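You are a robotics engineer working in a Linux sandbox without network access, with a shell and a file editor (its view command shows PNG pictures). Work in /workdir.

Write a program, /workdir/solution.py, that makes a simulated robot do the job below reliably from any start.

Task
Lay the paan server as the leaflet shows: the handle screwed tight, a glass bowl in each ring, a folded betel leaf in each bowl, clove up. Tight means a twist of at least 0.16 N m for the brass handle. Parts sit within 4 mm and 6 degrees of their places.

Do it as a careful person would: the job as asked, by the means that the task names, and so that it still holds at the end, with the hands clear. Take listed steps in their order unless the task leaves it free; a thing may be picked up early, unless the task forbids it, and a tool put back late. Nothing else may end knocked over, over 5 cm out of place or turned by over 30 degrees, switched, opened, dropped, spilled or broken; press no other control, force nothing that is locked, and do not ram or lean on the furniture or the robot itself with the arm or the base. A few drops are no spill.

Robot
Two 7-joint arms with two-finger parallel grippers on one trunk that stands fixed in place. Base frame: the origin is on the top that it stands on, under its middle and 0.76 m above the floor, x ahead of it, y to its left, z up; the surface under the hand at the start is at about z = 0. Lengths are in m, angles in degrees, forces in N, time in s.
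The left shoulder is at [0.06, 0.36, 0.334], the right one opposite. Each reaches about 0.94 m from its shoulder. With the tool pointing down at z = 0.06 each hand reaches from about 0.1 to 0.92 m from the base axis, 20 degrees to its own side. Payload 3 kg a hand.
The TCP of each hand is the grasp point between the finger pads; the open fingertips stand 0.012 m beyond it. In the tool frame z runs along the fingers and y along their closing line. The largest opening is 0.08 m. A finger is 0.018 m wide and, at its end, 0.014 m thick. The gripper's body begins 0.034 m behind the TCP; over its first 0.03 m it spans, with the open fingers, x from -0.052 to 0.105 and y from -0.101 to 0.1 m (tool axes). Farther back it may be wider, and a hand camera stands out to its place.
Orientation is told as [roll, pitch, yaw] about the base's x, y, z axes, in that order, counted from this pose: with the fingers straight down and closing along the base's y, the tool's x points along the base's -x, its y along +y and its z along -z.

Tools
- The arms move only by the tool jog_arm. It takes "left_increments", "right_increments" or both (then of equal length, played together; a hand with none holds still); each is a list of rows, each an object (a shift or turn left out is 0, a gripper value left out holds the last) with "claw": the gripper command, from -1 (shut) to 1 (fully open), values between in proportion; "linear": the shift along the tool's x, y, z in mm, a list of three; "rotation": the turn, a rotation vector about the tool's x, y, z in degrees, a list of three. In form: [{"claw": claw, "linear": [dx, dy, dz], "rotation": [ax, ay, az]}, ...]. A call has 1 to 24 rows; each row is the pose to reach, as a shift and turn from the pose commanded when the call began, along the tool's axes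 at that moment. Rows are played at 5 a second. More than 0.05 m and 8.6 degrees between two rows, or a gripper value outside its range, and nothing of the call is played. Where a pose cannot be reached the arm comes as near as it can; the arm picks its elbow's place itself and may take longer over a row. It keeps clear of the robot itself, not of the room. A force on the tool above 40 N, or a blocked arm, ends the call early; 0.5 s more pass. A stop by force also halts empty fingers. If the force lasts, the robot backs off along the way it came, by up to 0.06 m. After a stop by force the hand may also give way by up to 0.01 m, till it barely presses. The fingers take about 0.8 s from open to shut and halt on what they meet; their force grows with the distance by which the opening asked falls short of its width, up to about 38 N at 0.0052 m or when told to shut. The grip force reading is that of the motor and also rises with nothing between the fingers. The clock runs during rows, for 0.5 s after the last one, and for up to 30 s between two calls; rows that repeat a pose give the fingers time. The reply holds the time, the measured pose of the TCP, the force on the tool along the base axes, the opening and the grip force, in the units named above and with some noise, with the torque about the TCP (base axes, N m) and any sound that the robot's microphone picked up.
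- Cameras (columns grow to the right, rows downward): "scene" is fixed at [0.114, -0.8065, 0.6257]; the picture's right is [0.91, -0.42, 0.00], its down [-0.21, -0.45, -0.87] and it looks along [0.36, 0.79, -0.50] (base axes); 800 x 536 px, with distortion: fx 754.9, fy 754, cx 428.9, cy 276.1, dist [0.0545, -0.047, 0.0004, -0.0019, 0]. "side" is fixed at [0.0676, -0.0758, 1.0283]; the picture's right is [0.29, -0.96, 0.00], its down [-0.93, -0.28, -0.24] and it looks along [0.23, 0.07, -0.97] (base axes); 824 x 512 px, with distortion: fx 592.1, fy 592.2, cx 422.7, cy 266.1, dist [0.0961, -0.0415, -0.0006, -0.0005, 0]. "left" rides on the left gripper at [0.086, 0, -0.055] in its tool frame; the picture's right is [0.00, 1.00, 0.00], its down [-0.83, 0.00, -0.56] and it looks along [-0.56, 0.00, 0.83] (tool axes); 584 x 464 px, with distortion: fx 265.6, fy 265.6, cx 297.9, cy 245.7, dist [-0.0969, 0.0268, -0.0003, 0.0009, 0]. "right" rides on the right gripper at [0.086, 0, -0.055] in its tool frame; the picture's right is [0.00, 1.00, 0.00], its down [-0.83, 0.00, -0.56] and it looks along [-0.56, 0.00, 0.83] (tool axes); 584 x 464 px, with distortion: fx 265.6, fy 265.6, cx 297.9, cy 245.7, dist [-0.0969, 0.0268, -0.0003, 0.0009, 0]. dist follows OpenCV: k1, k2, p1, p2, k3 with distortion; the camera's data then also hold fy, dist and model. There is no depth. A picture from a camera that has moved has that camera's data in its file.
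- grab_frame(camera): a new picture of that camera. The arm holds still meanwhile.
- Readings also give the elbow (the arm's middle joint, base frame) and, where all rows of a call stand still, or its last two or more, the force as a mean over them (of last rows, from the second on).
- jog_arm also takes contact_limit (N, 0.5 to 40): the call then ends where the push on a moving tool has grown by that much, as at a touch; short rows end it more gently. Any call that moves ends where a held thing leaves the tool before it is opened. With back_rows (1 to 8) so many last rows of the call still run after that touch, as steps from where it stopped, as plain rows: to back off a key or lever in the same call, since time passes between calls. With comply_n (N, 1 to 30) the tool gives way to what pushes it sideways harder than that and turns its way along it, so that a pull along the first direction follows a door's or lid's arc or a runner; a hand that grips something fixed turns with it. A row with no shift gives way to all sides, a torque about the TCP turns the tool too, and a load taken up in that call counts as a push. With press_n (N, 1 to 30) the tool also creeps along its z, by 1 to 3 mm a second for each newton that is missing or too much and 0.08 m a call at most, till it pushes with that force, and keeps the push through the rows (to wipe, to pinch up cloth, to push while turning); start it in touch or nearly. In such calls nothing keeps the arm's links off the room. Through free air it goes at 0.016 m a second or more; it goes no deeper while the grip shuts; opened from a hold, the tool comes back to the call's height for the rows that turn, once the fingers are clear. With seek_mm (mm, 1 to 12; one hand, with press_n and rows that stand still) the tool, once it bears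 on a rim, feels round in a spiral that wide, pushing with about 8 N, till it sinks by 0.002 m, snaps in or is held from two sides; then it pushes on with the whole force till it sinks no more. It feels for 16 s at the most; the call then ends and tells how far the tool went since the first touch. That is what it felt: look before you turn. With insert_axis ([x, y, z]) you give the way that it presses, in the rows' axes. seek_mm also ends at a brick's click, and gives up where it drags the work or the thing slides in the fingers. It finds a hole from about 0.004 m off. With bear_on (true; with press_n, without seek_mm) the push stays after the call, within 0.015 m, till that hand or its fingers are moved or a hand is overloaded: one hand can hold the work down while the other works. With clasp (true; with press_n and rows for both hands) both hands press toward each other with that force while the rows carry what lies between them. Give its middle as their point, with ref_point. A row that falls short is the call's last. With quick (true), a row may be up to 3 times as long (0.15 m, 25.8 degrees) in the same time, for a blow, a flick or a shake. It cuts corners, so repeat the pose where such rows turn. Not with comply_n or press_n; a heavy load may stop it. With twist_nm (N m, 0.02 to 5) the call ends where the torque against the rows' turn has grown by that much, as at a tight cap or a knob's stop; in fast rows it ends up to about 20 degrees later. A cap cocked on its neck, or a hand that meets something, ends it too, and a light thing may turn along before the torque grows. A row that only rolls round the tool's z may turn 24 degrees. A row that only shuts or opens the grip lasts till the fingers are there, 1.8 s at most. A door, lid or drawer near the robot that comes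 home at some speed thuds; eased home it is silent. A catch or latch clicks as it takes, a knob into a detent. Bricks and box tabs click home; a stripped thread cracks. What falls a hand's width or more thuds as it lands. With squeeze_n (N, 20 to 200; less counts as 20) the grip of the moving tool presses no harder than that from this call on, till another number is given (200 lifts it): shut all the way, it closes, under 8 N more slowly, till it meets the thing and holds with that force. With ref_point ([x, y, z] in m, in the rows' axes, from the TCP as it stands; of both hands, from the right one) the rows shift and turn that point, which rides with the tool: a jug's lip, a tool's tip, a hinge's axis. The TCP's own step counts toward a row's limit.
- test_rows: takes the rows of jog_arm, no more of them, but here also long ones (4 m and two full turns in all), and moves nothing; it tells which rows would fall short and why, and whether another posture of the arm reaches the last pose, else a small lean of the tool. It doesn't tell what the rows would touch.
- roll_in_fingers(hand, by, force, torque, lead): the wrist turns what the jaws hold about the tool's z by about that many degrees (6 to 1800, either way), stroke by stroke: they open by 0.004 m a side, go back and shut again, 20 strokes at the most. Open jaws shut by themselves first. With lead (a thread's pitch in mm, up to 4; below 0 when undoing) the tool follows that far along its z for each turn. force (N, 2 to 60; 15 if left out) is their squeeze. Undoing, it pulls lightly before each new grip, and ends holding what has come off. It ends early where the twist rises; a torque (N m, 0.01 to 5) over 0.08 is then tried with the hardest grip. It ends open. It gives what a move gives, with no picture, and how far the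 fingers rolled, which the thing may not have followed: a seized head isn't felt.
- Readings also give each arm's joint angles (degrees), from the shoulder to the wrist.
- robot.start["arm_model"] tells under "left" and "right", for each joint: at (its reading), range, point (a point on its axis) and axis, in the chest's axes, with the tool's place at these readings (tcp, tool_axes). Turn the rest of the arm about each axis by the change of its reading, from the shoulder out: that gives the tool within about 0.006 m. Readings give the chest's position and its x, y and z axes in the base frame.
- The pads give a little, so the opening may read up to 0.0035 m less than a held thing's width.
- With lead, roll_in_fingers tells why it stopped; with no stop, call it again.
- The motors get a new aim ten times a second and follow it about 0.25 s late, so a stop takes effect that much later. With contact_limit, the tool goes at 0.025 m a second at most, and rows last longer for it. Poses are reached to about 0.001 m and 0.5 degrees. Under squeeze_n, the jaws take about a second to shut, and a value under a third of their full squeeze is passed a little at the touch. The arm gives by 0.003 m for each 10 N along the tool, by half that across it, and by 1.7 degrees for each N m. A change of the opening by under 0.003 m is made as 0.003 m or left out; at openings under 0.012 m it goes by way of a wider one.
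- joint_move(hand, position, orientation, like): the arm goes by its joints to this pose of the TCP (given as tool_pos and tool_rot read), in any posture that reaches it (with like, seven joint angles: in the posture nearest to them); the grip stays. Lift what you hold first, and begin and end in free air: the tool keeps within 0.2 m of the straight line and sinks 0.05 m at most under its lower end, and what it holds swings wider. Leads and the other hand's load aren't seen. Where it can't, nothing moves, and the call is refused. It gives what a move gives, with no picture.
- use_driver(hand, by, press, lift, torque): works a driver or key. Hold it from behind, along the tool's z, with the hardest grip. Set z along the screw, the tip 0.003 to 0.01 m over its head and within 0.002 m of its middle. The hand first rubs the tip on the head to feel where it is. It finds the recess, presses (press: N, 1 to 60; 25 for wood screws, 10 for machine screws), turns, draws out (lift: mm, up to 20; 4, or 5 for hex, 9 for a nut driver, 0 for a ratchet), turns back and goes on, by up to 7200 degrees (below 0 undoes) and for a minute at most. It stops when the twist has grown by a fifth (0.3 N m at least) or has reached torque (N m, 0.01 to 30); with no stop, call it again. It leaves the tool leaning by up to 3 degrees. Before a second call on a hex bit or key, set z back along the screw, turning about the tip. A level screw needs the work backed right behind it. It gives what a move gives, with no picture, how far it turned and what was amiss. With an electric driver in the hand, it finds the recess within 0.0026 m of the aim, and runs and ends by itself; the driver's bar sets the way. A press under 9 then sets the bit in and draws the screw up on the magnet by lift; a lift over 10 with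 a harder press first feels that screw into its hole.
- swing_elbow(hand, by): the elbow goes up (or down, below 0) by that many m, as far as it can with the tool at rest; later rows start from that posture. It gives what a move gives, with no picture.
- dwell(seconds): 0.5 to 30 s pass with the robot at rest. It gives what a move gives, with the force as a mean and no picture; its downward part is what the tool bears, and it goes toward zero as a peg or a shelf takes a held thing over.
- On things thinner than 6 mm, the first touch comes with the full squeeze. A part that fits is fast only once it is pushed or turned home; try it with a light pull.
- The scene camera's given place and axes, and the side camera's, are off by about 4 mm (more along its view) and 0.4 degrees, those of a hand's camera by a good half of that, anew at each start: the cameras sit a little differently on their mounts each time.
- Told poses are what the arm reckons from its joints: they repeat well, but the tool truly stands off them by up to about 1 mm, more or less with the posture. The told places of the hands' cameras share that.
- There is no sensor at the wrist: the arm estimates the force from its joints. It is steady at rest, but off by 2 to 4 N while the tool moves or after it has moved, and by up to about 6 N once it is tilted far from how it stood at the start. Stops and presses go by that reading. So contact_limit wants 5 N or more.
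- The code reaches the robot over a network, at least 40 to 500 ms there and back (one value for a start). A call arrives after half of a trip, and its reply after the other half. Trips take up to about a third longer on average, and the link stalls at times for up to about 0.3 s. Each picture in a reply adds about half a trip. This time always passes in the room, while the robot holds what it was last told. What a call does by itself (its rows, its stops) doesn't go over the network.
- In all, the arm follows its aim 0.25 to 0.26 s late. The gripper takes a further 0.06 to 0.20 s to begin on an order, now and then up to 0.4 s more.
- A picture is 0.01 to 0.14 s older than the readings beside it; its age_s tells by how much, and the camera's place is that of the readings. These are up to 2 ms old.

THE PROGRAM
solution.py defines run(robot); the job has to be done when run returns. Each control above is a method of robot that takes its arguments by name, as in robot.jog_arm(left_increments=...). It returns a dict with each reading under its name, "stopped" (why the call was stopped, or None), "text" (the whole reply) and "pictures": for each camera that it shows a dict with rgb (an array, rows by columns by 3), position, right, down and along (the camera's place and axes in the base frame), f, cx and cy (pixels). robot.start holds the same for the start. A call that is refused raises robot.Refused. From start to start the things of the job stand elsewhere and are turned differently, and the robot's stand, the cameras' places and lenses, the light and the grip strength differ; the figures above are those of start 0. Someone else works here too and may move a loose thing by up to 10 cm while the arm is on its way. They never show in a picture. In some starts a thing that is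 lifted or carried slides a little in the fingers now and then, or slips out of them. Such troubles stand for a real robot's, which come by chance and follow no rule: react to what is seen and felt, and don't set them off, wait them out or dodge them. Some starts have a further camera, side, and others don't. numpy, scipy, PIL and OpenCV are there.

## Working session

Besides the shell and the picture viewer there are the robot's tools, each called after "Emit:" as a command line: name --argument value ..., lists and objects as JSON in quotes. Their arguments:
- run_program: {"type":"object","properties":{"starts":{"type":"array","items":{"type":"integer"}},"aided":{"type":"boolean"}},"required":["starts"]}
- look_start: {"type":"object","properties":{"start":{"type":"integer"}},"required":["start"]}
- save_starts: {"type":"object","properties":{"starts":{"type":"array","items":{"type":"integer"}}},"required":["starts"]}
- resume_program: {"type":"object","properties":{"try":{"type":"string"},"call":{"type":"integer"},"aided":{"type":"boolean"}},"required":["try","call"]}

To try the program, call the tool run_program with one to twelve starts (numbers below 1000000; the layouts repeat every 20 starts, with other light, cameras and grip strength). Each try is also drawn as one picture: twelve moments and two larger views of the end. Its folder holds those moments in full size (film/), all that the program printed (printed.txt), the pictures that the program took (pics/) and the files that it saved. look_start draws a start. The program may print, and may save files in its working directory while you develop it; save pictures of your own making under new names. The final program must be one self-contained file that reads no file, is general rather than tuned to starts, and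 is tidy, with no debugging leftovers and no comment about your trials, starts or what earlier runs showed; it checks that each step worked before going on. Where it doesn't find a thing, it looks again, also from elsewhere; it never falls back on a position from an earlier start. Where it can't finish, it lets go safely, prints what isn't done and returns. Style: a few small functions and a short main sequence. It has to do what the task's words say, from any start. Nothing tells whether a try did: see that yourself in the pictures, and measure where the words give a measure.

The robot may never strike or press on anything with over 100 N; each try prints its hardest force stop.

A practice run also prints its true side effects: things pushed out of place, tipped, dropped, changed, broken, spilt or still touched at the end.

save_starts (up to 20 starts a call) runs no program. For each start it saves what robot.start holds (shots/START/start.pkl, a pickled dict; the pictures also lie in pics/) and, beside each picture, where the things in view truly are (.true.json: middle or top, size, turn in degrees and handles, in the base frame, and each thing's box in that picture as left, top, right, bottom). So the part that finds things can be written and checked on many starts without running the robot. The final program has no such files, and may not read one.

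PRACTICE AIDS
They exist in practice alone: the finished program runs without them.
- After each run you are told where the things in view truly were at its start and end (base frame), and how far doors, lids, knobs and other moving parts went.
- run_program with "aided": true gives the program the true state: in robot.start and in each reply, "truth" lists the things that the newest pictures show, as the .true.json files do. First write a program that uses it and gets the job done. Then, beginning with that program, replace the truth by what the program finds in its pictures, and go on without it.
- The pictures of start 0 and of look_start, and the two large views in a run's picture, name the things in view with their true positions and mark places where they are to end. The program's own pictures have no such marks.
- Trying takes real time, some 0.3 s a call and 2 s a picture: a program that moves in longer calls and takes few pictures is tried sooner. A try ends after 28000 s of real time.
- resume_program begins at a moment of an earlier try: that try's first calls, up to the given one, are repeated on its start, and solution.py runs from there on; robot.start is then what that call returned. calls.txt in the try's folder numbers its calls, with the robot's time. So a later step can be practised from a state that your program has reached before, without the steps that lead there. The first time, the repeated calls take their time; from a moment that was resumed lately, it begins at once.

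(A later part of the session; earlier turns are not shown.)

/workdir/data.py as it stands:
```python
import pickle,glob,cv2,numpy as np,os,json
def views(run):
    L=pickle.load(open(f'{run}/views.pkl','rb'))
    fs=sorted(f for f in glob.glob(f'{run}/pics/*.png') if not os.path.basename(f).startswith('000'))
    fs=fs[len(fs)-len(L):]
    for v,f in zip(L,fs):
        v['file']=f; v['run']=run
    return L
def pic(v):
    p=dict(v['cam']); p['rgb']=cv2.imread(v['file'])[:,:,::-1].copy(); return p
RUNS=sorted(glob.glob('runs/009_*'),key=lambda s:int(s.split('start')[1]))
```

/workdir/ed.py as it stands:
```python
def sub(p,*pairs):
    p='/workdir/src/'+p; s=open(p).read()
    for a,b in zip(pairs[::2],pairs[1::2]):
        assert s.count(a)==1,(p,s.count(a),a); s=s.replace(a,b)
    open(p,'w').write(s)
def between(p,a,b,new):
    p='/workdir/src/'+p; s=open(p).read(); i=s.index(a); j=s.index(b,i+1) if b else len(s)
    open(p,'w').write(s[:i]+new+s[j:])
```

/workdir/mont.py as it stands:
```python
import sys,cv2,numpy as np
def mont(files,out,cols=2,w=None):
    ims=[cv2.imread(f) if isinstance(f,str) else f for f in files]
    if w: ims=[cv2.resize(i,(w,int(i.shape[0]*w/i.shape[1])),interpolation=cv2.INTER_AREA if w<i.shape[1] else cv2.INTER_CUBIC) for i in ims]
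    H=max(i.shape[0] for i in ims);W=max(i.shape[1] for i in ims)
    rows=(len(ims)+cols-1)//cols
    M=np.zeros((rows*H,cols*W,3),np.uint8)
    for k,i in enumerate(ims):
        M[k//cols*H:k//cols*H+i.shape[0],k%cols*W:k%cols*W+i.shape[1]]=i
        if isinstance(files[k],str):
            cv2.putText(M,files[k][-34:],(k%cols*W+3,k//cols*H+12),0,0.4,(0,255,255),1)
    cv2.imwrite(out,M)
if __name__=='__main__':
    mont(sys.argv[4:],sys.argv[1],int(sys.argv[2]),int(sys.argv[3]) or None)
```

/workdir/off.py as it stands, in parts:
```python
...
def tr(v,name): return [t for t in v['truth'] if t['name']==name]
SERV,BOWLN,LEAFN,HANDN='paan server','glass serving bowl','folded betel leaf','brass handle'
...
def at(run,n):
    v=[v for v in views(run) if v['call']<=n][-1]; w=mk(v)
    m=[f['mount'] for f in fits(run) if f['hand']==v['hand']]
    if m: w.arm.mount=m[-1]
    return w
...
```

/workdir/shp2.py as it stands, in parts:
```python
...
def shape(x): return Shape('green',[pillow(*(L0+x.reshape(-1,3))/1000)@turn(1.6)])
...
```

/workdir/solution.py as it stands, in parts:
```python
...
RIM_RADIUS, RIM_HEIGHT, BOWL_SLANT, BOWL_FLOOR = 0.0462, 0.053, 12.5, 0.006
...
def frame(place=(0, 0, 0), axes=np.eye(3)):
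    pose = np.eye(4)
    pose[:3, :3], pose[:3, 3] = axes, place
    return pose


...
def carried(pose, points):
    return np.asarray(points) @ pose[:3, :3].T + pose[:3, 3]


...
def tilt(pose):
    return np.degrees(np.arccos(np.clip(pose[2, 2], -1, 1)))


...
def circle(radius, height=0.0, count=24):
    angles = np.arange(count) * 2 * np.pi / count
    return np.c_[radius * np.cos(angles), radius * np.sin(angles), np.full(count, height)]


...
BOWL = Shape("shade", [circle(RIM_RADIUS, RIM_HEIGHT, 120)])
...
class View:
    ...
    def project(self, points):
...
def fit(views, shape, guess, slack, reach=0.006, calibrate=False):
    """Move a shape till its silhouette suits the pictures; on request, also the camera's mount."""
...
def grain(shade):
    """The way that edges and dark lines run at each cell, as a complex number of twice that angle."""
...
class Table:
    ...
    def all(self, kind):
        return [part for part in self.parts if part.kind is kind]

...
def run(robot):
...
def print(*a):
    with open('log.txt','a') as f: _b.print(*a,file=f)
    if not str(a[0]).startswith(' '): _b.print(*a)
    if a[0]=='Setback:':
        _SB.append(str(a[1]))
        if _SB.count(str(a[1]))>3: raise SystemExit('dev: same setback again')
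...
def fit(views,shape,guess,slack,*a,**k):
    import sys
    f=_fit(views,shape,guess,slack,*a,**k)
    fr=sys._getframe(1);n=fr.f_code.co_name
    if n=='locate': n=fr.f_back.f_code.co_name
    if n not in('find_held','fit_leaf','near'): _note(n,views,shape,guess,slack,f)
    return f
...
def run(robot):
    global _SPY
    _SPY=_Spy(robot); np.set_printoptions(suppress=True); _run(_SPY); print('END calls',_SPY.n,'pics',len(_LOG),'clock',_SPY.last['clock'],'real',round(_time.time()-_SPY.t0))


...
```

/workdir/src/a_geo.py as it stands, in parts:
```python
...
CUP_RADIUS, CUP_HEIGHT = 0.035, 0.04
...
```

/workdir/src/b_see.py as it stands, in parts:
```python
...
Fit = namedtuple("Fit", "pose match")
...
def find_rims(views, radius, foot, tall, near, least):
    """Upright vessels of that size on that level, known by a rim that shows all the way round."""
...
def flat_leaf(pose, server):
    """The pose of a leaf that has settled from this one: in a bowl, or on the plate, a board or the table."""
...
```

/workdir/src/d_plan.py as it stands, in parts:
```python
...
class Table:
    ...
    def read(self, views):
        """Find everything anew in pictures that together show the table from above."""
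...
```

Emit:
run_program --starts '[0,1,3,5,8,9,11,12,13,15]' --aided true

```text
start 0: the program ran to its end; ended at 351 s after 159 calls; force stops 0; side effects: none; picture: runs/033_start0/film.png
truly, at the start (base frame, m): paan server middle [0.305, 0.005, 0.016], turned -90.0 degrees; glass serving bowl middle [0.237, 0.2, 0.035], turned -90.0 degrees; folded betel leaf middle [0.273, -0.147, 0.02], turned 110.0 degrees; glass serving bowl middle [0.355, 0.2, 0.035], turned -50.0 degrees; folded betel leaf middle [0.344, -0.209, 0.02], turned 120.0 degrees; glass serving bowl middle [0.473, 0.2, 0.035], turned -10.0 degrees; folded betel leaf middle [0.456, -0.121, 0.015], turned 156.0 degrees; brass handle middle [0.47, -0.188, 0.071], turned -90.0 degrees; lid middle [0.6, -0.43, 0.093], turned -102.0 degrees; honey jar middle [0.6, -0.43, 0.048], turned -102.0 degrees; steel cup of cardamom pods middle [0.415, -0.385, 0.02], turned -90.0 degrees; lid middle [0.56, -0.6, 0.059], turned -12.0 degrees; steel cup of rock sugar middle [0.47, -0.305, 0.02], turned -90.0 degrees; food box middle [0.56, -0.6, 0.03], turned -12.0 degrees; leaflet middle [0.649, -0.016, 0.133], turned -88.0 degrees; steel cup of fennel seeds middle [0.38, -0.3, 0.02], turned -90.0 degrees
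truly, at the end (base frame, m): paan server middle [0.305, 0.005, 0.016], turned -90.0 degrees; glass serving bowl middle [0.175, -0.03, 0.033], turned -74.0 degrees; folded betel leaf middle [0.273, -0.147, 0.02], turned 110.0 degrees; glass serving bowl middle [0.387, 0.109, 0.033], turned -60.0 degrees; folded betel leaf middle [0.344, -0.209, 0.02], turned 120.0 degrees; glass serving bowl middle [0.274, -0.05, 0.043], turned 20.0 degrees; folded betel leaf middle [0.456, -0.121, 0.015], turned 156.0 degrees; brass handle middle [0.305, 0.005, 0.082], turned -58.0 degrees; side plate middle [0.31, -0.585, 0.01], turned -90.0 degrees; napkin middle [0.31, 0.635, 0.002], its own corners [[0.233, 0.703, 0.001], [0.232, 0.697, 0.002], [0.237, 0.698, 0.003], [0.239, 0.7, 0.004]], 27% lying open; lid middle [0.56, -0.6, 0.059], turned -12.0 degrees; fresh betel leaf middle [0.399, 0.444, 0.005], its own corners [[0.341, 0.461, 0.004], [0.356, 0.402, 0.006], [0.412, 0.412, 0.005], [0.395, 0.479, 0.004]], 100% lying open; food box middle [0.56, -0.6, 0.03], turned -12.0 degrees; water jug middle [0.64, 0.61, 0.105], turned -125.0 degrees; steel thali middle [0.37, 0.41, 0.012], turned -90.0 degrees; lid middle [0.6, -0.43, 0.093], turned -102.0 degrees
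Setback: dropped 82
landed [ 0.174 -0.03   0.033] 27
Setback: dropped 101
landed [0.387 0.109 0.033] 29
The server is laid.
END calls 159 pics 33 clock 351.4 real 417

start 1: the program ran to its end; ended at 356 s after 157 calls; force stops 0; side effects: none; picture: runs/033_start1/film.png
truly, at the start (base frame, m): paan server middle [0.255, 0.005, 0.016], turned -90.0 degrees; glass serving bowl middle [0.187, 0.2, 0.035], turned -90.0 degrees; folded betel leaf middle [0.13, -0.153, 0.015], turned 174.0 degrees; glass serving bowl middle [0.305, 0.2, 0.035], turned -50.0 degrees; folded betel leaf middle [0.269, -0.183, 0.02], turned -18.0 degrees; glass serving bowl middle [0.423, 0.2, 0.035], turned -10.0 degrees; folded betel leaf middle [0.344, -0.192, 0.02], turned 29.0 degrees; brass handle middle [0.42, -0.188, 0.071], turned -90.0 degrees; leaflet middle [0.593, -0.03, 0.133], turned -90.0 degrees; lid middle [0.55, -0.43, 0.093], turned -102.0 degrees; steel cup of cardamom pods middle [0.365, -0.385, 0.02], turned -90.0 degrees; steel cup of fennel seeds middle [0.33, -0.3, 0.02], turned -90.0 degrees; glass bowl middle [0.623, 0.257, 0.027], turned -6.0 degrees; steel cup of rock sugar middle [0.42, -0.305, 0.02], turned -90.0 degrees; honey jar middle [0.55, -0.43, 0.048], turned -102.0 degrees; rolled betel leaf piece middle [0.618, 0.276, 0.011], its own corners [[0.605, 0.269, 0.007], [0.604, 0.27, 0.009], [0.629, 0.287, 0.017], [0.631, 0.284, 0.013]], 37% lying open
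truly, at the end (base frame, m): paan server middle [0.255, 0.005, 0.016], turned -90.0 degrees; glass serving bowl middle [0.221, -0.05, 0.043], turned -167.0 degrees; folded betel leaf middle [0.13, -0.153, 0.015], turned 174.0 degrees; glass serving bowl middle [0.308, 0.167, 0.035], turned -56.0 degrees; folded betel leaf middle [0.269, -0.183, 0.02], turned -18.0 degrees; glass serving bowl middle [0.413, 0.133, 0.032], turned -6.0 degrees; folded betel leaf middle [0.344, -0.192, 0.02], turned 29.0 degrees; brass handle middle [0.255, 0.005, 0.082], turned -50.0 degrees; lid middle [0.51, -0.6, 0.059], turned -12.0 degrees; side plate middle [0.26, -0.585, 0.01], turned -90.0 degrees; napkin middle [0.26, 0.635, 0.002], its own corners [[0.183, 0.703, 0.001], [0.182, 0.697, 0.002], [0.187, 0.698, 0.003], [0.189, 0.7, 0.004]], 27% lying open; water jug middle [0.59, 0.61, 0.105], turned -125.0 degrees; food box middle [0.51, -0.6, 0.03], turned -12.0 degrees; lid middle [0.55, -0.43, 0.093], turned -102.0 degrees; fresh betel leaf middle [0.349, 0.444, 0.005], its own corners [[0.291, 0.461, 0.004], [0.306, 0.402, 0.006], [0.362, 0.412, 0.005], [0.345, 0.479, 0.004]], 100% lying open; steel thali middle [0.32, 0.41, 0.012], turned -90.0 degrees
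Setback: dropped 104
landed [0.308 0.167 0.035] 0
Setback: dropped 123
landed [0.413 0.133 0.032] 17
The server is laid.
END calls 157 pics 33 clock 356.4 real 412

start 3: the program ran to its end; ended at 363 s after 163 calls; force stops 0; side effects: none; picture: runs/033_start3/film.png
truly, at the start (base frame, m): paan server middle [0.305, 0.105, 0.016], turned -90.0 degrees; glass serving bowl middle [0.237, 0.3, 0.035], turned -90.0 degrees; folded betel leaf middle [0.214, -0.122, 0.02], turned 50.0 degrees; glass serving bowl middle [0.355, 0.3, 0.035], turned -50.0 degrees; folded betel leaf middle [0.322, -0.044, 0.02], turned 79.0 degrees; glass serving bowl middle [0.473, 0.3, 0.035], turned -10.0 degrees; folded betel leaf middle [0.507, -0.023, 0.016], turned -8.0 degrees; brass handle middle [0.47, -0.088, 0.071], turned -90.0 degrees; lid middle [0.6, -0.33, 0.093], turned -102.0 degrees; leaflet middle [0.648, 0.041, 0.133], turned -92.0 degrees; honey jar middle [0.6, -0.33, 0.048], turned -102.0 degrees; steel cup of rock sugar middle [0.47, -0.205, 0.02], turned -90.0 degrees; steel cup of cardamom pods middle [0.415, -0.285, 0.02], turned -90.0 degrees; steel cup of fennel seeds middle [0.38, -0.2, 0.02], turned -90.0 degrees; glass bowl middle [0.64, 0.348, 0.027], turned 20.0 degrees; folded betel leaf piece middle [0.635, 0.347, 0.011], its own corners [[0.633, 0.332, 0.011], [0.632, 0.333, 0.014], [0.643, 0.362, 0.017], [0.646, 0.363, 0.016]], 52% lying open
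truly, at the end (base frame, m): paan server middle [0.305, 0.105, 0.016], turned -90.0 degrees; glass serving bowl middle [0.181, 0.022, 0.027], turned 151.0 degrees; folded betel leaf middle [0.214, -0.122, 0.02], turned 50.0 degrees; glass serving bowl middle [0.338, 0.27, 0.035], turned -54.0 degrees; folded betel leaf middle [0.322, -0.044, 0.02], turned 79.0 degrees; glass serving bowl middle [0.272, 0.05, 0.043], turned 5.0 degrees; folded betel leaf middle [0.506, -0.023, 0.016], turned -4.0 degrees; brass handle middle [0.305, 0.105, 0.082], turned -60.0 degrees; fresh betel leaf middle [0.399, 0.544, 0.005], its own corners [[0.341, 0.561, 0.004], [0.356, 0.502, 0.006], [0.412, 0.512, 0.005], [0.395, 0.579, 0.004]], 100% lying open; steel thali middle [0.37, 0.51, 0.012], turned -90.0 degrees; napkin middle [0.31, 0.735, 0.002], its own corners [[0.233, 0.803, 0.001], [0.232, 0.797, 0.002], [0.237, 0.798, 0.003], [0.239, 0.8, 0.004]], 27% lying open; fresh betel leaf middle [0.321, 0.505, 0.005], its own corners [[0.297, 0.448, 0.004], [0.355, 0.454, 0.005], [0.325, 0.57, 0.004], [0.321, 0.57, 0.004]], 100% lying open; side plate middle [0.31, -0.485, 0.01], turned -90.0 degrees; fresh betel leaf middle [0.397, 0.466, 0.005], its own corners [[0.359, 0.505, 0.005], [0.345, 0.456, 0.006], [0.402, 0.44, 0.005], [0.416, 0.487, 0.004]], 100% lying open; lid middle [0.56, -0.5, 0.059], turned -12.0 degrees; food box middle [0.56, -0.5, 0.03], turned -12.0 degrees
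Setback: dropped 84
landed [0.181 0.022 0.027] 0
Setback: dropped 103
landed [0.338 0.27  0.035] 0
The server is laid.
END calls 163 pics 33 clock 362.5 real 410

start 5: the program ran to its end; ended at 460 s after 167 calls; force stops 0; side effects: none; picture: runs/033_start5/film.png
truly, at the start (base frame, m): paan server middle [0.305, 0.155, 0.016], turned -90.0 degrees; glass serving bowl middle [0.237, 0.35, 0.035], turned -90.0 degrees; folded betel leaf middle [0.268, -0.064, 0.02], turned -45.0 degrees; glass serving bowl middle [0.355, 0.35, 0.035], turned -50.0 degrees; folded betel leaf middle [0.465, 0.027, 0.017], turned -108.0 degrees; glass serving bowl middle [0.473, 0.35, 0.035], turned -10.0 degrees; folded betel leaf middle [0.393, -0.052, 0.02], turned 150.0 degrees; brass handle middle [0.47, -0.038, 0.071], turned -90.0 degrees; lid middle [0.6, -0.28, 0.093], turned -102.0 degrees; leaflet middle [0.645, 0.136, 0.133], turned -89.0 degrees; steel cup of rock sugar middle [0.47, -0.155, 0.02], turned -90.0 degrees; honey jar middle [0.6, -0.28, 0.048], turned -102.0 degrees; steel cup of cardamom pods middle [0.415, -0.235, 0.02], turned -90.0 degrees; steel cup of fennel seeds middle [0.38, -0.15, 0.02], turned -90.0 degrees; glass bowl middle [0.688, 0.412, 0.027], turned 0.0 degrees; folded betel leaf piece middle [0.683, 0.412, 0.011], its own corners [[0.676, 0.399, 0.011], [0.676, 0.4, 0.014], [0.696, 0.424, 0.017], [0.699, 0.424, 0.016]], 51% lying open
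truly, at the end (base frame, m): paan server middle [0.305, 0.155, 0.016], turned -90.0 degrees; glass serving bowl middle [0.184, 0.258, 0.027], turned 55.0 degrees; folded betel leaf middle [0.268, -0.064, 0.02], turned -45.0 degrees; glass serving bowl middle [0.436, 0.2, 0.033], turned 3.0 degrees; folded betel leaf middle [0.465, 0.027, 0.017], turned -108.0 degrees; glass serving bowl middle [0.274, 0.1, 0.043], turned -115.0 degrees; folded betel leaf middle [0.393, -0.052, 0.02], turned 150.0 degrees; brass handle middle [0.305, 0.155, 0.082], turned -54.0 degrees; fresh betel leaf middle [0.399, 0.594, 0.005], its own corners [[0.341, 0.611, 0.004], [0.356, 0.552, 0.006], [0.412, 0.562, 0.005], [0.395, 0.629, 0.004]], 100% lying open; steel thali middle [0.37, 0.56, 0.012], turned -90.0 degrees; fresh betel leaf middle [0.321, 0.555, 0.005], its own corners [[0.297, 0.498, 0.004], [0.355, 0.504, 0.005], [0.324, 0.62, 0.004], [0.321, 0.62, 0.004]], 100% lying open; fresh betel leaf middle [0.397, 0.516, 0.005], its own corners [[0.359, 0.555, 0.005], [0.345, 0.506, 0.006], [0.402, 0.49, 0.005], [0.416, 0.537, 0.004]], 100% lying open; napkin middle [0.31, 0.785, 0.002], its own corners [[0.233, 0.853, 0.001], [0.232, 0.847, 0.002], [0.237, 0.848, 0.003], [0.239, 0.85, 0.004]], 27% lying open; side plate middle [0.31, -0.435, 0.01], turned -90.0 degrees; lid middle [0.56, -0.45, 0.059], turned -12.0 degrees; steel tumbler middle [0.615, 0.515, 0.049], turned -90.0 degrees
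Setback: dropped 84
landed [0.184 0.258 0.027] 0
Setback: dropped 103
landed [0.436 0.2   0.033] 23
The server is laid.
END calls 167 pics 33 clock 459.8 real 475

start 8: the program ran to its end; ended at 360 s after 163 calls; force stops 0; side effects: none; picture: runs/033_start8/film.png
truly, at the start (base frame, m): paan server middle [0.305, -0.045, 0.016], turned -90.0 degrees; glass serving bowl middle [0.237, 0.15, 0.035], turned -90.0 degrees; folded betel leaf middle [0.25, -0.269, 0.02], turned -75.0 degrees; glass serving bowl middle [0.355, 0.149, 0.035], turned -50.0 degrees; folded betel leaf middle [0.269, -0.201, 0.02], turned 153.0 degrees; glass serving bowl middle [0.473, 0.148, 0.035], turned -10.0 degrees; folded betel leaf middle [0.403, -0.269, 0.02], turned -7.0 degrees; brass handle middle [0.47, -0.238, 0.071], turned -90.0 degrees; leaflet middle [0.643, -0.08, 0.133], turned -90.0 degrees; lid middle [0.6, -0.48, 0.093], turned -102.0 degrees; steel cup of cardamom pods middle [0.415, -0.435, 0.02], turned -90.0 degrees; honey jar middle [0.6, -0.48, 0.048], turned -102.0 degrees; lid middle [0.56, -0.65, 0.059], turned -12.0 degrees; steel cup of rock sugar middle [0.47, -0.355, 0.02], turned -90.0 degrees; steel cup of fennel seeds middle [0.38, -0.35, 0.02], turned -90.0 degrees; leaf board middle [0.355, -0.238, 0.01], turned -90.0 degrees
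truly, at the end (base frame, m): paan server middle [0.305, -0.045, 0.016], turned -90.0 degrees; glass serving bowl middle [0.258, -0.098, 0.05], turned -111.0 degrees; folded betel leaf middle [0.25, -0.269, 0.02], turned -75.0 degrees; glass serving bowl middle [0.413, 0.06, 0.027], turned 138.0 degrees; folded betel leaf middle [0.269, -0.201, 0.02], turned 153.0 degrees; glass serving bowl middle [0.367, -0.046, 0.043], turned -7.0 degrees; folded betel leaf middle [0.403, -0.27, 0.02], turned -7.0 degrees; brass handle middle [0.305, -0.045, 0.082], turned -49.0 degrees; side plate middle [0.31, -0.635, 0.01], turned -90.0 degrees; napkin middle [0.31, 0.585, 0.002], its own corners [[0.233, 0.653, 0.001], [0.232, 0.647, 0.002], [0.237, 0.648, 0.003], [0.239, 0.65, 0.004]], 27% lying open; lid middle [0.56, -0.65, 0.059], turned -12.0 degrees; lid middle [0.6, -0.48, 0.093], turned -102.0 degrees; steel cup of cardamom pods middle [0.415, -0.435, 0.02], turned -90.0 degrees; food box middle [0.56, -0.65, 0.03], turned -12.0 degrees; water jug middle [0.64, 0.56, 0.105], turned -125.0 degrees; fresh betel leaf middle [0.399, 0.394, 0.005], its own corners [[0.341, 0.411, 0.004], [0.356, 0.352, 0.006], [0.412, 0.362, 0.005], [0.395, 0.429, 0.004]], 100% lying open
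Setback: dropped 83
landed [ 0.258 -0.098  0.05 ] 32
Setback: dropped 102
landed [0.413 0.06  0.027] 0
The server is laid.
END calls 163 pics 33 clock 359.8 real 421

start 9: the program ran to its end; ended at 394 s after 160 calls; force stops 0; side effects: none; picture: runs/033_start9/film.png
truly, at the start (base frame, m): paan server middle [0.305, 0.055, 0.016], turned -90.0 degrees; glass serving bowl middle [0.237, 0.25, 0.035], turned -90.0 degrees; folded betel leaf middle [0.242, -0.148, 0.02], turned -65.0 degrees; glass serving bowl middle [0.355, 0.25, 0.035], turned -50.0 degrees; folded betel leaf middle [0.319, -0.133, 0.02], turned -18.0 degrees; glass serving bowl middle [0.473, 0.25, 0.035], turned -10.0 degrees; folded betel leaf middle [0.411, -0.147, 0.02], turned 147.0 degrees; brass handle middle [0.47, -0.138, 0.071], turned -90.0 degrees; lid middle [0.6, -0.38, 0.093], turned -102.0 degrees; steel cup of rock sugar middle [0.47, -0.255, 0.02], turned -90.0 degrees; leaflet middle [0.643, 0.02, 0.133], turned -90.0 degrees; steel cup of cardamom pods middle [0.415, -0.335, 0.02], turned -90.0 degrees; steel cup of fennel seeds middle [0.38, -0.25, 0.02], turned -90.0 degrees; honey jar middle [0.6, -0.38, 0.048], turned -102.0 degrees; glass bowl middle [0.693, 0.301, 0.027], turned -6.0 degrees; folded betel leaf piece middle [0.689, 0.301, 0.011], its own corners [[0.68, 0.289, 0.011], [0.679, 0.29, 0.014], [0.702, 0.312, 0.017], [0.705, 0.311, 0.016]], 52% lying open
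truly, at the end (base frame, m): paan server middle [0.305, 0.055, 0.016], turned -90.0 degrees; glass serving bowl middle [0.272, -0.001, 0.043], turned -137.0 degrees; folded betel leaf middle [0.242, -0.148, 0.02], turned -65.0 degrees; glass serving bowl middle [0.371, 0.187, 0.033], turned -45.0 degrees; folded betel leaf middle [0.319, -0.133, 0.02], turned -18.0 degrees; glass serving bowl middle [0.477, 0.182, 0.032], turned 0.0 degrees; folded betel leaf middle [0.411, -0.147, 0.02], turned 147.0 degrees; brass handle middle [0.305, 0.055, 0.082], turned -75.0 degrees; side plate middle [0.31, -0.535, 0.01], turned -90.0 degrees; napkin middle [0.31, 0.685, 0.002], its own corners [[0.233, 0.753, 0.001], [0.232, 0.747, 0.002], [0.237, 0.748, 0.003], [0.239, 0.75, 0.004]], 27% lying open; lid middle [0.56, -0.55, 0.059], turned -12.0 degrees; fresh betel leaf middle [0.399, 0.494, 0.005], its own corners [[0.341, 0.511, 0.004], [0.356, 0.452, 0.006], [0.412, 0.462, 0.005], [0.395, 0.529, 0.004]], 100% lying open; steel thali middle [0.37, 0.46, 0.012], turned -90.0 degrees; fresh betel leaf middle [0.321, 0.455, 0.005], its own corners [[0.297, 0.398, 0.004], [0.355, 0.404, 0.005], [0.324, 0.52, 0.004], [0.321, 0.52, 0.004]], 100% lying open; food box middle [0.56, -0.55, 0.03], turned -12.0 degrees; fresh betel leaf middle [0.397, 0.416, 0.005], its own corners [[0.359, 0.455, 0.005], [0.345, 0.406, 0.006], [0.402, 0.39, 0.005], [0.416, 0.437, 0.004]], 100% lying open
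Setback: dropped 106
landed [0.371 0.187 0.033] 25
Setback: dropped 125
landed [0.477 0.182 0.032] 17
The server is laid.
END calls 160 pics 33 clock 393.5 real 429

start 11: the program ran to its end; ended at 362 s after 164 calls; force stops 0; side effects: none; picture: runs/033_start11/film.png
truly, at the start (base frame, m): paan server middle [0.305, 0.155, 0.016], turned -90.0 degrees; glass serving bowl middle [0.237, 0.35, 0.035], turned -90.0 degrees; folded betel leaf middle [0.258, -0.072, 0.02], turned 39.0 degrees; glass serving bowl middle [0.355, 0.35, 0.035], turned -50.0 degrees; folded betel leaf middle [0.321, -0.002, 0.02], turned 97.0 degrees; glass serving bowl middle [0.473, 0.35, 0.035], turned -10.0 degrees; folded betel leaf middle [0.37, -0.07, 0.02], turned 18.0 degrees; brass handle middle [0.47, -0.038, 0.071], turned -90.0 degrees; lid middle [0.6, -0.28, 0.093], turned -102.0 degrees; leaflet middle [0.648, 0.115, 0.133], turned -91.0 degrees; honey jar middle [0.6, -0.28, 0.048], turned -102.0 degrees; glass bowl middle [0.644, 0.399, 0.027], turned 4.0 degrees; folded betel leaf piece middle [0.639, 0.398, 0.011], its own corners [[0.633, 0.385, 0.011], [0.632, 0.386, 0.014], [0.651, 0.411, 0.017], [0.654, 0.411, 0.016]], 52% lying open; pale betel leaf piece middle [0.652, 0.388, 0.005], its own corners [[0.647, 0.382, 0.005], [0.646, 0.385, 0.005], [0.656, 0.395, 0.005], [0.659, 0.393, 0.006]], 100% lying open; dark betel leaf piece middle [0.647, 0.4, 0.006], its own corners [[0.639, 0.381, 0.006], [0.627, 0.392, 0.006], [0.649, 0.417, 0.006], [0.665, 0.398, 0.007]], 100% lying open; rolled betel leaf piece middle [0.636, 0.416, 0.011], its own corners [[0.625, 0.407, 0.007], [0.623, 0.408, 0.009], [0.645, 0.429, 0.016], [0.648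, 0.427, 0.013]], 37% lying open
truly, at the end (base frame, m): paan server middle [0.305, 0.155, 0.016], turned -90.0 degrees; glass serving bowl middle [0.236, 0.327, 0.035], turned -101.0 degrees; folded betel leaf middle [0.258, -0.072, 0.02], turned 39.0 degrees; glass serving bowl middle [0.397, 0.062, 0.034], turned -66.0 degrees; folded betel leaf middle [0.321, -0.002, 0.02], turned 97.0 degrees; glass serving bowl middle [0.273, 0.1, 0.043], turned 50.0 degrees; folded betel leaf middle [0.37, -0.07, 0.02], turned 18.0 degrees; brass handle middle [0.305, 0.155, 0.082], turned -59.0 degrees; fresh betel leaf middle [0.399, 0.594, 0.005], its own corners [[0.341, 0.611, 0.004], [0.356, 0.552, 0.006], [0.412, 0.562, 0.005], [0.395, 0.629, 0.004]], 100% lying open; steel thali middle [0.37, 0.56, 0.012], turned -90.0 degrees; fresh betel leaf middle [0.321, 0.555, 0.005], its own corners [[0.297, 0.498, 0.004], [0.355, 0.504, 0.005], [0.324, 0.62, 0.004], [0.321, 0.62, 0.004]], 100% lying open; fresh betel leaf middle [0.397, 0.516, 0.005], its own corners [[0.359, 0.555, 0.005], [0.345, 0.506, 0.006], [0.402, 0.49, 0.005], [0.416, 0.537, 0.004]], 100% lying open; napkin middle [0.31, 0.785, 0.002], its own corners [[0.233, 0.853, 0.001], [0.232, 0.847, 0.002], [0.237, 0.848, 0.003], [0.239, 0.85, 0.004]], 27% lying open; side plate middle [0.31, -0.435, 0.01], turned -90.0 degrees; lid middle [0.56, -0.45, 0.059], turned -12.0 degrees; steel tumbler middle [0.615, 0.515, 0.049], turned -90.0 degrees
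Setback: dropped 85
landed [0.236 0.327 0.035] 0
Setback: dropped 104
landed [0.397 0.062 0.034] 30
The server is laid.
END calls 164 pics 33 clock 361.9 real 408

start 12: the program ran to its end; ended at 371 s after 159 calls; force stops 0; side effects: none; picture: runs/033_start12/film.png
truly, at the start (base frame, m): paan server middle [0.32, 0.054, 0.016], turned -89.0 degrees; glass serving bowl middle [0.237, 0.25, 0.035], turned -90.0 degrees; folded betel leaf middle [0.181, -0.143, 0.015], turned -122.0 degrees; glass serving bowl middle [0.355, 0.25, 0.035], turned -50.0 degrees; folded betel leaf middle [0.264, -0.117, 0.02], turned 109.0 degrees; glass serving bowl middle [0.473, 0.25, 0.035], turned -10.0 degrees; folded betel leaf middle [0.347, -0.141, 0.02], turned -135.0 degrees; brass handle middle [0.47, -0.138, 0.071], turned -90.0 degrees; lid middle [0.6, -0.38, 0.093], turned -102.0 degrees; leaflet middle [0.645, 0.037, 0.133], turned -89.0 degrees; honey jar middle [0.6, -0.38, 0.048], turned -102.0 degrees; steel cup of rock sugar middle [0.47, -0.255, 0.02], turned -90.0 degrees; steel cup of cardamom pods middle [0.415, -0.335, 0.02], turned -90.0 degrees; steel cup of fennel seeds middle [0.38, -0.25, 0.02], turned -90.0 degrees; lid middle [0.56, -0.55, 0.059], turned -12.0 degrees; food box middle [0.56, -0.55, 0.03], turned -12.0 degrees
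truly, at the end (base frame, m): paan server middle [0.32, 0.054, 0.016], turned -89.0 degrees; glass serving bowl middle [0.276, 0.007, 0.05], turned -138.0 degrees; folded betel leaf middle [0.181, -0.143, 0.015], turned -122.0 degrees; glass serving bowl middle [0.384, 0.054, 0.043], turned -63.0 degrees; folded betel leaf middle [0.264, -0.117, 0.02], turned 109.0 degrees; glass serving bowl middle [0.335, 0.178, 0.039], turned -36.0 degrees; folded betel leaf middle [0.347, -0.141, 0.02], turned -135.0 degrees; brass handle middle [0.32, 0.054, 0.082], turned -59.0 degrees; side plate middle [0.31, -0.535, 0.01], turned -90.0 degrees; napkin middle [0.31, 0.685, 0.002], its own corners [[0.233, 0.753, 0.001], [0.232, 0.747, 0.002], [0.237, 0.748, 0.003], [0.239, 0.75, 0.004]], 27% lying open; lid middle [0.56, -0.55, 0.059], turned -12.0 degrees; fresh betel leaf middle [0.399, 0.494, 0.005], its own corners [[0.341, 0.511, 0.004], [0.356, 0.452, 0.006], [0.412, 0.462, 0.005], [0.395, 0.529, 0.004]], 100% lying open; steel thali middle [0.37, 0.46, 0.012], turned -90.0 degrees; fresh betel leaf middle [0.321, 0.455, 0.005], its own corners [[0.297, 0.398, 0.004], [0.355, 0.404, 0.005], [0.324, 0.52, 0.004], [0.321, 0.52, 0.004]], 100% lying open; food box middle [0.56, -0.55, 0.03], turned -12.0 degrees; fresh betel leaf middle [0.397, 0.416, 0.005], its own corners [[0.359, 0.455, 0.005], [0.345, 0.406, 0.006], [0.402, 0.39, 0.005], [0.416, 0.437, 0.004]], 100% lying open
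Setback: dropped 84
landed [0.276 0.007 0.05 ] 34
Setback: dropped 124
landed [0.335 0.178 0.039] 19
The server is laid.
END calls 159 pics 33 clock 370.6 real 402

start 13: the program ran to its end; ended at 332 s after 159 calls; force stops 0; side effects: none; picture: runs/033_start13/film.png
truly, at the start (base frame, m): paan server middle [0.255, 0.005, 0.016], turned -90.0 degrees; glass serving bowl middle [0.187, 0.2, 0.035], turned -90.0 degrees; folded betel leaf middle [0.14, -0.244, 0.018], turned 49.0 degrees; glass serving bowl middle [0.305, 0.2, 0.035], turned -50.0 degrees; folded betel leaf middle [0.433, -0.048, 0.012], turned 155.0 degrees; glass serving bowl middle [0.423, 0.2, 0.035], turned -10.0 degrees; folded betel leaf middle [0.329, -0.189, 0.02], turned 29.0 degrees; brass handle middle [0.405, -0.185, 0.071], turned -90.0 degrees; leaflet middle [0.603, -0.031, 0.133], turned -90.0 degrees; lid middle [0.55, -0.43, 0.093], turned -102.0 degrees; honey jar middle [0.55, -0.43, 0.048], turned -102.0 degrees; glass bowl middle [0.635, 0.262, 0.027], turned -1.0 degrees; steel cup of cardamom pods middle [0.365, -0.385, 0.02], turned -90.0 degrees; steel cup of rock sugar middle [0.42, -0.305, 0.02], turned -90.0 degrees; pale betel leaf piece middle [0.645, 0.249, 0.005], its own corners [[0.638, 0.246, 0.005], [0.638, 0.249, 0.005], [0.651, 0.254, 0.005], [0.653, 0.252, 0.006]], 100% lying open; folded betel leaf piece middle [0.63, 0.262, 0.011], its own corners [[0.623, 0.25, 0.011], [0.622, 0.251, 0.014], [0.643, 0.274, 0.017], [0.646, 0.273, 0.016]], 52% lying open
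truly, at the end (base frame, m): paan server middle [0.255, 0.005, 0.016], turned -90.0 degrees; glass serving bowl middle [0.194, 0.168, 0.035], turned -102.0 degrees; folded betel leaf middle [0.14, -0.244, 0.018], turned 49.0 degrees; glass serving bowl middle [0.222, -0.05, 0.043], turned -33.0 degrees; folded betel leaf middle [0.433, -0.048, 0.012], turned 155.0 degrees; glass serving bowl middle [0.388, 0.047, 0.033], turned 25.0 degrees; folded betel leaf middle [0.329, -0.189, 0.02], turned 29.0 degrees; brass handle middle [0.255, 0.005, 0.082], turned -49.0 degrees; lid middle [0.51, -0.6, 0.059], turned -12.0 degrees; side plate middle [0.26, -0.585, 0.01], turned -90.0 degrees; napkin middle [0.26, 0.635, 0.002], its own corners [[0.183, 0.703, 0.001], [0.182, 0.697, 0.002], [0.187, 0.698, 0.003], [0.189, 0.7, 0.004]], 27% lying open; water jug middle [0.59, 0.61, 0.105], turned -125.0 degrees; food box middle [0.51, -0.6, 0.03], turned -12.0 degrees; lid middle [0.55, -0.43, 0.093], turned -102.0 degrees; fresh betel leaf middle [0.349, 0.444, 0.005], its own corners [[0.291, 0.461, 0.004], [0.306, 0.402, 0.006], [0.362, 0.412, 0.005], [0.345, 0.479, 0.004]], 100% lying open; steel thali middle [0.32, 0.41, 0.012], turned -90.0 degrees
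Setback: dropped 85
landed [0.194 0.168 0.035] 0
Setback: dropped 125
landed [0.388 0.047 0.033] 23
The server is laid.
END calls 159 pics 33 clock 331.5 real 412

start 15: the program ran to its end; ended at 375 s after 157 calls; force stops 0; side effects: none; picture: runs/033_start15/film.png
truly, at the start (base frame, m): paan server middle [0.305, 0.005, 0.016], turned -90.0 degrees; glass serving bowl middle [0.237, 0.2, 0.035], turned -90.0 degrees; folded betel leaf middle [0.218, -0.174, 0.02], turned 69.0 degrees; glass serving bowl middle [0.355, 0.2, 0.035], turned -50.0 degrees; folded betel leaf middle [0.322, -0.156, 0.02], turned -60.0 degrees; glass serving bowl middle [0.473, 0.2, 0.035], turned -10.0 degrees; folded betel leaf middle [0.49, -0.131, 0.02], turned 104.0 degrees; brass handle middle [0.475, -0.182, 0.071], turned -88.0 degrees; lid middle [0.6, -0.43, 0.093], turned -102.0 degrees; steel cup of cardamom pods middle [0.415, -0.385, 0.02], turned -90.0 degrees; steel cup of rock sugar middle [0.47, -0.305, 0.02], turned -90.0 degrees; honey jar middle [0.6, -0.43, 0.048], turned -102.0 degrees; steel cup of fennel seeds middle [0.38, -0.3, 0.02], turned -90.0 degrees; leaflet middle [0.653, -0.045, 0.133], turned -91.0 degrees; lid middle [0.56, -0.6, 0.059], turned -12.0 degrees; glass bowl middle [0.699, 0.26, 0.027], turned 1.0 degrees
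truly, at the end (base frame, m): paan server middle [0.305, 0.005, 0.016], turned -90.0 degrees; glass serving bowl middle [0.272, -0.051, 0.043], turned -139.0 degrees; folded betel leaf middle [0.218, -0.174, 0.02], turned 69.0 degrees; glass serving bowl middle [0.376, 0.013, 0.049], turned -46.0 degrees; folded betel leaf middle [0.322, -0.156, 0.02], turned -60.0 degrees; glass serving bowl middle [0.439, 0.191, 0.035], turned -13.0 degrees; folded betel leaf middle [0.49, -0.131, 0.02], turned 104.0 degrees; brass handle middle [0.305, 0.005, 0.082], turned -51.0 degrees; side plate middle [0.31, -0.585, 0.01], turned -90.0 degrees; napkin middle [0.31, 0.635, 0.002], its own corners [[0.233, 0.703, 0.001], [0.232, 0.697, 0.002], [0.237, 0.698, 0.003], [0.239, 0.7, 0.004]], 27% lying open; lid middle [0.56, -0.6, 0.059], turned -12.0 degrees; fresh betel leaf middle [0.399, 0.444, 0.005], its own corners [[0.341, 0.461, 0.004], [0.356, 0.402, 0.006], [0.412, 0.412, 0.005], [0.395, 0.479, 0.004]], 100% lying open; food box middle [0.56, -0.6, 0.03], turned -12.0 degrees; water jug middle [0.64, 0.61, 0.105], turned -125.0 degrees; steel thali middle [0.37, 0.41, 0.012], turned -90.0 degrees; lid middle [0.6, -0.43, 0.093], turned -102.0 degrees
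Setback: dropped 103
landed [0.376 0.013 0.049] 24
Setback: dropped 122
landed [0.439 0.191 0.035] 0
The server is laid.
END calls 157 pics 33 clock 375.1 real 395
```

```bash
cd /workdir && cp sol_031.py solution.py && cat > t26.py <<'E'
from off import *
import multiprocessing,time
def find_tilted_bowls(views, near, within, known):
    """Bowls that lean on something, known by their rims: many guesses, of which the best are varied again."""
    ways = [grain(view.shade) * view.free * (1 - view.brass) for view in views]
    ways = [ndimage.gaussian_filter(way, BL) for way in ways]
    rim, chance = circle(RIM_RADIUS, 0, NP), np.random.default_rng(0)

    def score(rims):
        points, total = rims[:, None, :3] + rim @ Rotation.from_rotvec(-rims[:, 3:]).as_matrix(), 0
        for view, way in zip(views, ways):
            pixels = view.project(points)
            along = (np.roll(pixels, -1, 1) - np.roll(pixels, 1, 1)) @ [1, 1j]
            columns, rows = np.clip(np.rint(pixels).astype(int), 0, np.array(way.shape[::-1]) - 1).T
            total = total + np.real(way[rows, columns].T * (along / np.abs(along)) ** 2)
        return np.sort(total.reshape(len(rims), 8, -1).mean(2), 1)[:, :6].mean(1)

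    rims = chance.uniform(-1, 1, (N0, 6)) * [within, within, 0.01, 0.55, 0.55, 0] + [*near, 0.064, 0, 0, 0]
    for pose in known:
        rims = rims[np.linalg.norm(rims[:, :2] - pose[:2, 3], axis=1) > 0.07]
    for keep in KEEP:
        rims = np.repeat(rims[np.argsort(-score(rims))[:keep]], 8, 0)
        rims += chance.normal(size=rims.shape) * np.array([0.0015, 0.0015, 0.002, 0.05, 0.05, 0]) * (np.arange(len(rims)) % 8)[:,None]/4
    s=score(rims)
    out=[]
    for i in np.argsort(-s):
        if all(np.linalg.norm(rims[i,:2]-o[0][:2])>0.04 for o in out): out.append((rims[i],s[i]))
        if len(out)>3: break
    return [(frame(r[:3],Rotation.from_rotvec(r[3:]).as_matrix())@frame([0,0,-RIM_HEIGHT]),s) for r,s in out]
BL,NP,N0=float(sys.argv[1]),int(sys.argv[2]),int(sys.argv[3]);KEEP=eval(sys.argv[4])
def one(run):
    vs=[v for v in views(run) if v['stack'][-2]=='survey'][-4:];W=[at(run,v['call']) for v in vs]
    T={tuple(np.round(t['centre'],2)):t for w in W for t in tr(w.v,BOWLN)}.values()
    srv=np.array(tr(W[0].v,SERV)[0]['centre']);t0=time.process_time()
    C=find_tilted_bowls(W,srv[:2],0.28,[frame(t['centre']) for t in T if t['tilt']<4]);o=run[9:]+' %s %.1fs'%([t['tilt'] for t in T if t['tilt']>3],time.process_time()-t0)
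    for P,s in C:
        f=fit(W,BOWL,P,(10,10,10,15,15,0),0.003);c=carried(f.pose,[0,0,0.027]);t=min(T,key=lambda t:np.linalg.norm(c-t['centre']));e=np.linalg.norm(c-t['centre'])*1000
        o+=' | s%.2f m%.2f '%(s,f.match)+('e%.1f t%.0f'%(e,tilt(f.pose)) if e<30 else '-')
    return o
with multiprocessing.Pool(5) as P:
    for o in P.imap(one,sorted(glob.glob('runs/033*'))): print(o)
E
timeout 500 python3 t26.py 0.8 24 120000 "(3000,2000,1500,1000,700,500,500,500)"
```

```text
start0 [27, 29] 2.9s | s2.76 m0.74 e1.7 t27 | s2.47 m0.82 e1.3 t27
start1 [17] 2.7s | s3.15 m0.99 e2.1 t19
start11 [30] 2.7s | s2.47 m0.92 e0.9 t29
start12 [34, 19] 3.0s | s3.22 m0.89 e2.5 t16
start13 [23] 2.9s | s3.05 m0.97 e1.0 t23
start15 [24] 2.6s | s3.35 m0.90 e1.3 t23
start3 [] 2.5s | s1.85 m0.41 - | s1.82 m0.34 - | s1.50 m0.82 -
start5 [23] 2.5s | s3.45 m0.83 e0.5 t22
start8 [32] 2.4s | s2.63 m0.81 e2.5 t32
start9 [25, 17] 2.6s | s2.97 m0.92 e1.8 t26 | s2.87 m0.95 e0.7 t18
```

```bash
cd /workdir && cp -r src src_033 && python3 - <<'E'
from ed import *
between('b_see.py','def find_rims(','def flat_leaf(','''def find_rims(views, radius, middle, spread):
    """Rims of that size, the plainest first. Each comes from many guesses, of which the best are varied again.

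    A guess is a place and a rotation vector in radians; the spread tells how far these may be off the middle.
    """
    grains = [ndimage.gaussian_filter(grain(view.shade) * view.free * (1 - view.brass), 0.8) for view in views]
    chance = np.random.default_rng(0)

    def score(rims):
        points = rims[:, None, :3] + circle(radius) @ Rotation.from_rotvec(-rims[:, 3:]).as_matrix()
        total, seen = 0, 0
        for view, ways in zip(views, grains):
            pixels = view.project(points)
            along = (np.roll(pixels, -1, 1) - np.roll(pixels, 1, 1)) @ [1, 1j]
            columns, rows = np.clip(np.rint(pixels).astype(int), 0, np.flip(ways.shape) - 1).T
            total += np.real(ways[rows, columns].T * np.exp(2j * np.angle(along)))
            seen += view.free[rows, columns].T
        return np.sort((total / np.maximum(seen, 3)).reshape(-1, 8, 3).mean(2))[:, :6].mean(1)

    guesses = np.r_[middle, 0, 0, 0] + chance.uniform(-1, 1, (150000, 6)) * spread
    guesses = guesses[np.argsort(-score(guesses))]
    jolts = np.outer(np.arange(8) / 4, np.minimum(spread, [0.0015, 0.0015, 0.002, 0.05, 0.05, 0]))
    for _ in range(7):
        rims = guesses
        for keep in (2000, 1000, 600, 400, 200, 100, 50):
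            rims = (rims[:keep, None] + chance.normal(size=(keep, 8, 6)) * jolts).reshape(-1, 6)
            rims = rims[np.argsort(-score(rims))]
        yield Fit(frame(rims[0, :3], Rotation.from_rotvec(rims[0, 3:]).as_matrix()), score(rims[:1])[0])
        guesses = guesses[np.linalg.norm(guesses[:, :2] - rims[0, :2], axis=1) > 1.5 * radius]


def find_bowls(views, near):
    """The glass bowls, also ones that lean on an edge."""
    for rim, score in find_rims(views, RIM_RADIUS, [*near, 0.063], (0.26, 0.33, 0.011, 0.55, 0.55, 0)):
        pose, match = fit(views, BOWL, rim @ frame([0, 0, -RIM_HEIGHT]), (10, 10, 10, 15, 15, 0), 0.003)
        if match > 0.0:
            yield (pose if tilt(pose) > 5 else frame(carried(pose, [0, 0, RIM_HEIGHT]) - [0, 0, RIM_HEIGHT])), match, score, tilt(pose)


''')
E
cat > t27.py <<'E'
from off import *
import multiprocessing,time
def one(a):
    run,k=a
    vs=[v for v in views(run) if v['stack'][-2]=='survey'];vs=vs[-4:] if k else vs[:4]
    W=[at(run,v['call']) for v in vs]
    T=list({tuple(np.round(t['centre'],2)):t for w in W for t in tr(w.v,BOWLN)}.values())
    CU=list({t['name']:t for w in W for t in w.v['truth'] if t['name'].startswith('steel cup')}.values())
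    srv=np.array(tr(W[0].v,SERV)[0]['centre']);t0=time.process_time();B=[];C=[]
    for P,m,s,tl in itertools.islice(find_bowls(W,srv[:2]),4):
        c=carried(P,[0,0,0.027]);t=min(T,key=lambda t:np.linalg.norm(c-t['centre']));B.append((np.linalg.norm(c-t['centre'])*1000,m,s,abs(tl-t['tilt']),(c-t['centre'])[2]*1000))
    t1=time.process_time()
    for P,s in itertools.islice(find_rims(W,CUP_RADIUS,[*srv[:2],CUP_HEIGHT],(0.3,0.45,0,0,0,0)),5):
        C.append((min(np.linalg.norm(P[:2,3]-t['centre'][:2]) for t in CU)*1000,s))
    return run,k,B,C,t1-t0,time.process_time()-t1
runs=sorted(sum([glob.glob('runs/'+a+'*') for a in sys.argv[1:]],[]))
with multiprocessing.Pool(6) as P: R=P.map(one,[(r,1) for r in runs])
pickle.dump(R,open('/tmp/r27.pkl','wb'))
B=np.array([b for r in R for b in r[2]]);C=np.array([b for r in R for b in r[3]]);print(len(R),np.mean([r[4:] for r in R],0))
print('true',(B[:,0]<8).sum(),'\n',np.percentile(B[B[:,0]<8],(0,5,50,95,100),axis=0));print('false\n',B[B[:,0]>=8][np.argsort(-B[B[:,0]>=8][:,1])[:6]])
print('cups',(C[:,0]<8).sum(),np.percentile(C[C[:,0]<8][:,1],(0,5,25,50,100)),'false',np.percentile(C[C[:,0]>=8][:,1],(0,50,75,95,100)))
for r in R:
    if not all(b[0]<8 for b in r[2][:3]): print(r[0],np.array(r[2])[:,:3].round(2).tolist())
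E
OMP_NUM_THREADS=1 timeout 570 python3 t27.py 025 030 032 033
```

```text
(no output)
```

```bash
cd /workdir && nproc; free -g | head -2; sed -i 's/Pool(6)/Pool(4)/' t27.py; time OMP_NUM_THREADS=1 timeout 400 python3 t27.py 033
```

```text
2
               total        used        free      shared  buff/cache   available
Mem:               3           0           3           0           0           3
10 [5.68 5.7 ]
true 30 
 [[ 0.42  0.74  0.62  0.09 -0.74]
 [ 0.55  0.81  0.65  0.17 -0.36]
 [ 1.32  0.91  0.84  0.71  0.95]
 [ 2.37  0.98  0.98  2.26  2.  ]
 [ 2.5   0.99  1.03  2.68  2.35]]
false
 [[325.92   0.59   0.62  44.64  21.11]
 [113.88   0.55   0.45  13.94 -39.17]
 [111.8    0.46   0.48  17.84 -30.36]
 [301.88   0.44   0.5   19.99  -2.34]
 [215.06   0.41   0.52   7.54   2.31]
 [254.3    0.39   0.49  12.41 -20.82]]
cups 27 [0.38 0.41 0.57 0.68 0.91] false [0.32 0.45 0.48 0.57 0.58]
real	1m2.397s
user	1m37.718s
sys	0m19.791s
```

```bash
cd /workdir && cat > t28.py <<'E'
from off import *
import multiprocessing,time
src=open('src/b_see.py').read();s0=src[src.index('def find_rims('):src.index('def find_bowls(')]
old=open('src_033/b_see.py').read();exec(old[old.index('def find_rims('):old.index('def flat_leaf(')].replace('find_rims','old_rims'))
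V={}
for name,(bl,n,mn) in {'a':(0.8,24,2),'b':(0.8,48,2),'c':(0.4,48,2)}.items():
    exec(s0.replace('150000','25000').replace(', 0.8)',', %s)'%bl).replace('circle(radius)','circle(radius,0,%d)'%n).replace('8, 3)','8, %d)'%(n//8)).replace('seen, 3','seen, %s'%mn).replace('2000, 1000, 600, 400,','500,'));V[name]=find_rims
def one(run):
    vs=[v for v in views(run) if v['stack'][-2]=='survey'][:4]
    W=[at(run,v['call']) for v in vs]
    CU=list({t['name']:t for w in W for t in w.v['truth'] if t['name'].startswith('steel cup')}.values())
    srv=np.array(tr(W[0].v,SERV)[0]['centre']);o={}
    for k,f in [*V.items(),('old',None)]:
        it=itertools.islice(f(W,CUP_RADIUS,[*srv[:2],CUP_HEIGHT],(0.3,0.45,0,0,0,0)),5) if f else old_rims(W,CUP_RADIUS,0,CUP_HEIGHT,srv[:2],0.2)[:5]
        o[k]=[(min(np.linalg.norm(P[:2,3]-t['centre'][:2]) for t in CU)*1000,s) for P,s in it if np.linalg.norm(P[:2,3]-srv[:2])>0.112 and min(np.linalg.norm(P[:2,3]-t['centre'][:2]) for t in tr(W[0].v,BOWLN))>0.03]
    return o
runs=sorted(sum([glob.glob('runs/'+a+'*') for a in sys.argv[1:]],[]))
with multiprocessing.Pool(2) as P: R=P.map(one,runs)
for k in R[0]:
    C=np.array([b for r in R for b in r[k]]);print(k,3*len(R),(C[:,0]<8).sum(),np.percentile(C[C[:,0]<8][:,1],(0,5,25,50,100)),'false',np.percentile(C[C[:,0]>=8][:,1],(0,50,75,95,100)))
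E
OMP_NUM_THREADS=1 timeout 570 python3 t28.py 033 025
```

```text
a 66 65 [0.39 0.64 0.72 0.77 0.98] false [0.35 0.4  0.42 0.45 0.45]
b 66 65 [0.38 0.64 0.71 0.76 0.97] false [0.34 0.38 0.41 0.43 0.45]
c 66 65 [0.43 0.68 0.77 0.83 1.05] false [0.37 0.42 0.45 0.48 0.49]Traceback (most recent call last):
  File "/workdir/t28.py", line 20, in <module>
    C=np.array([b for r in R for b in r[k]]);print(k,3*len(R),(C[:,0]<8).sum(),np.percentile(C[C[:,0]<8][:,1],(0,5,25,50,100)),'false',np.percentile(C[C[:,0]>=8][:,1],(0,50,75,95,100)))
                                                                                                                                       ~~~~~~~~~~~~~^^^^^^^^^^^^^^^^^^^^^^^^^^^^^^^^^^^^
    return _quantile_unchecked(
        a, q, axis, out, overwrite_input, method, keepdims, weights)
    return _ureduce(a,
                    func=_quantile_ureduce_func,
    ...<5 lines>...
                    overwrite_input=overwrite_input,
                    method=method)
    r = func(a, **kwargs)
    result = _quantile(arr,
                       quantiles=q,
    ...<2 lines>...
                       out=out,
                       weights=wgt)
    slices_having_nans = np.isnan(arr[-1, ...])
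                                  ~~~^^^^^^^^^
IndexError: index -1 is out of bounds for axis 0 with size 0
```

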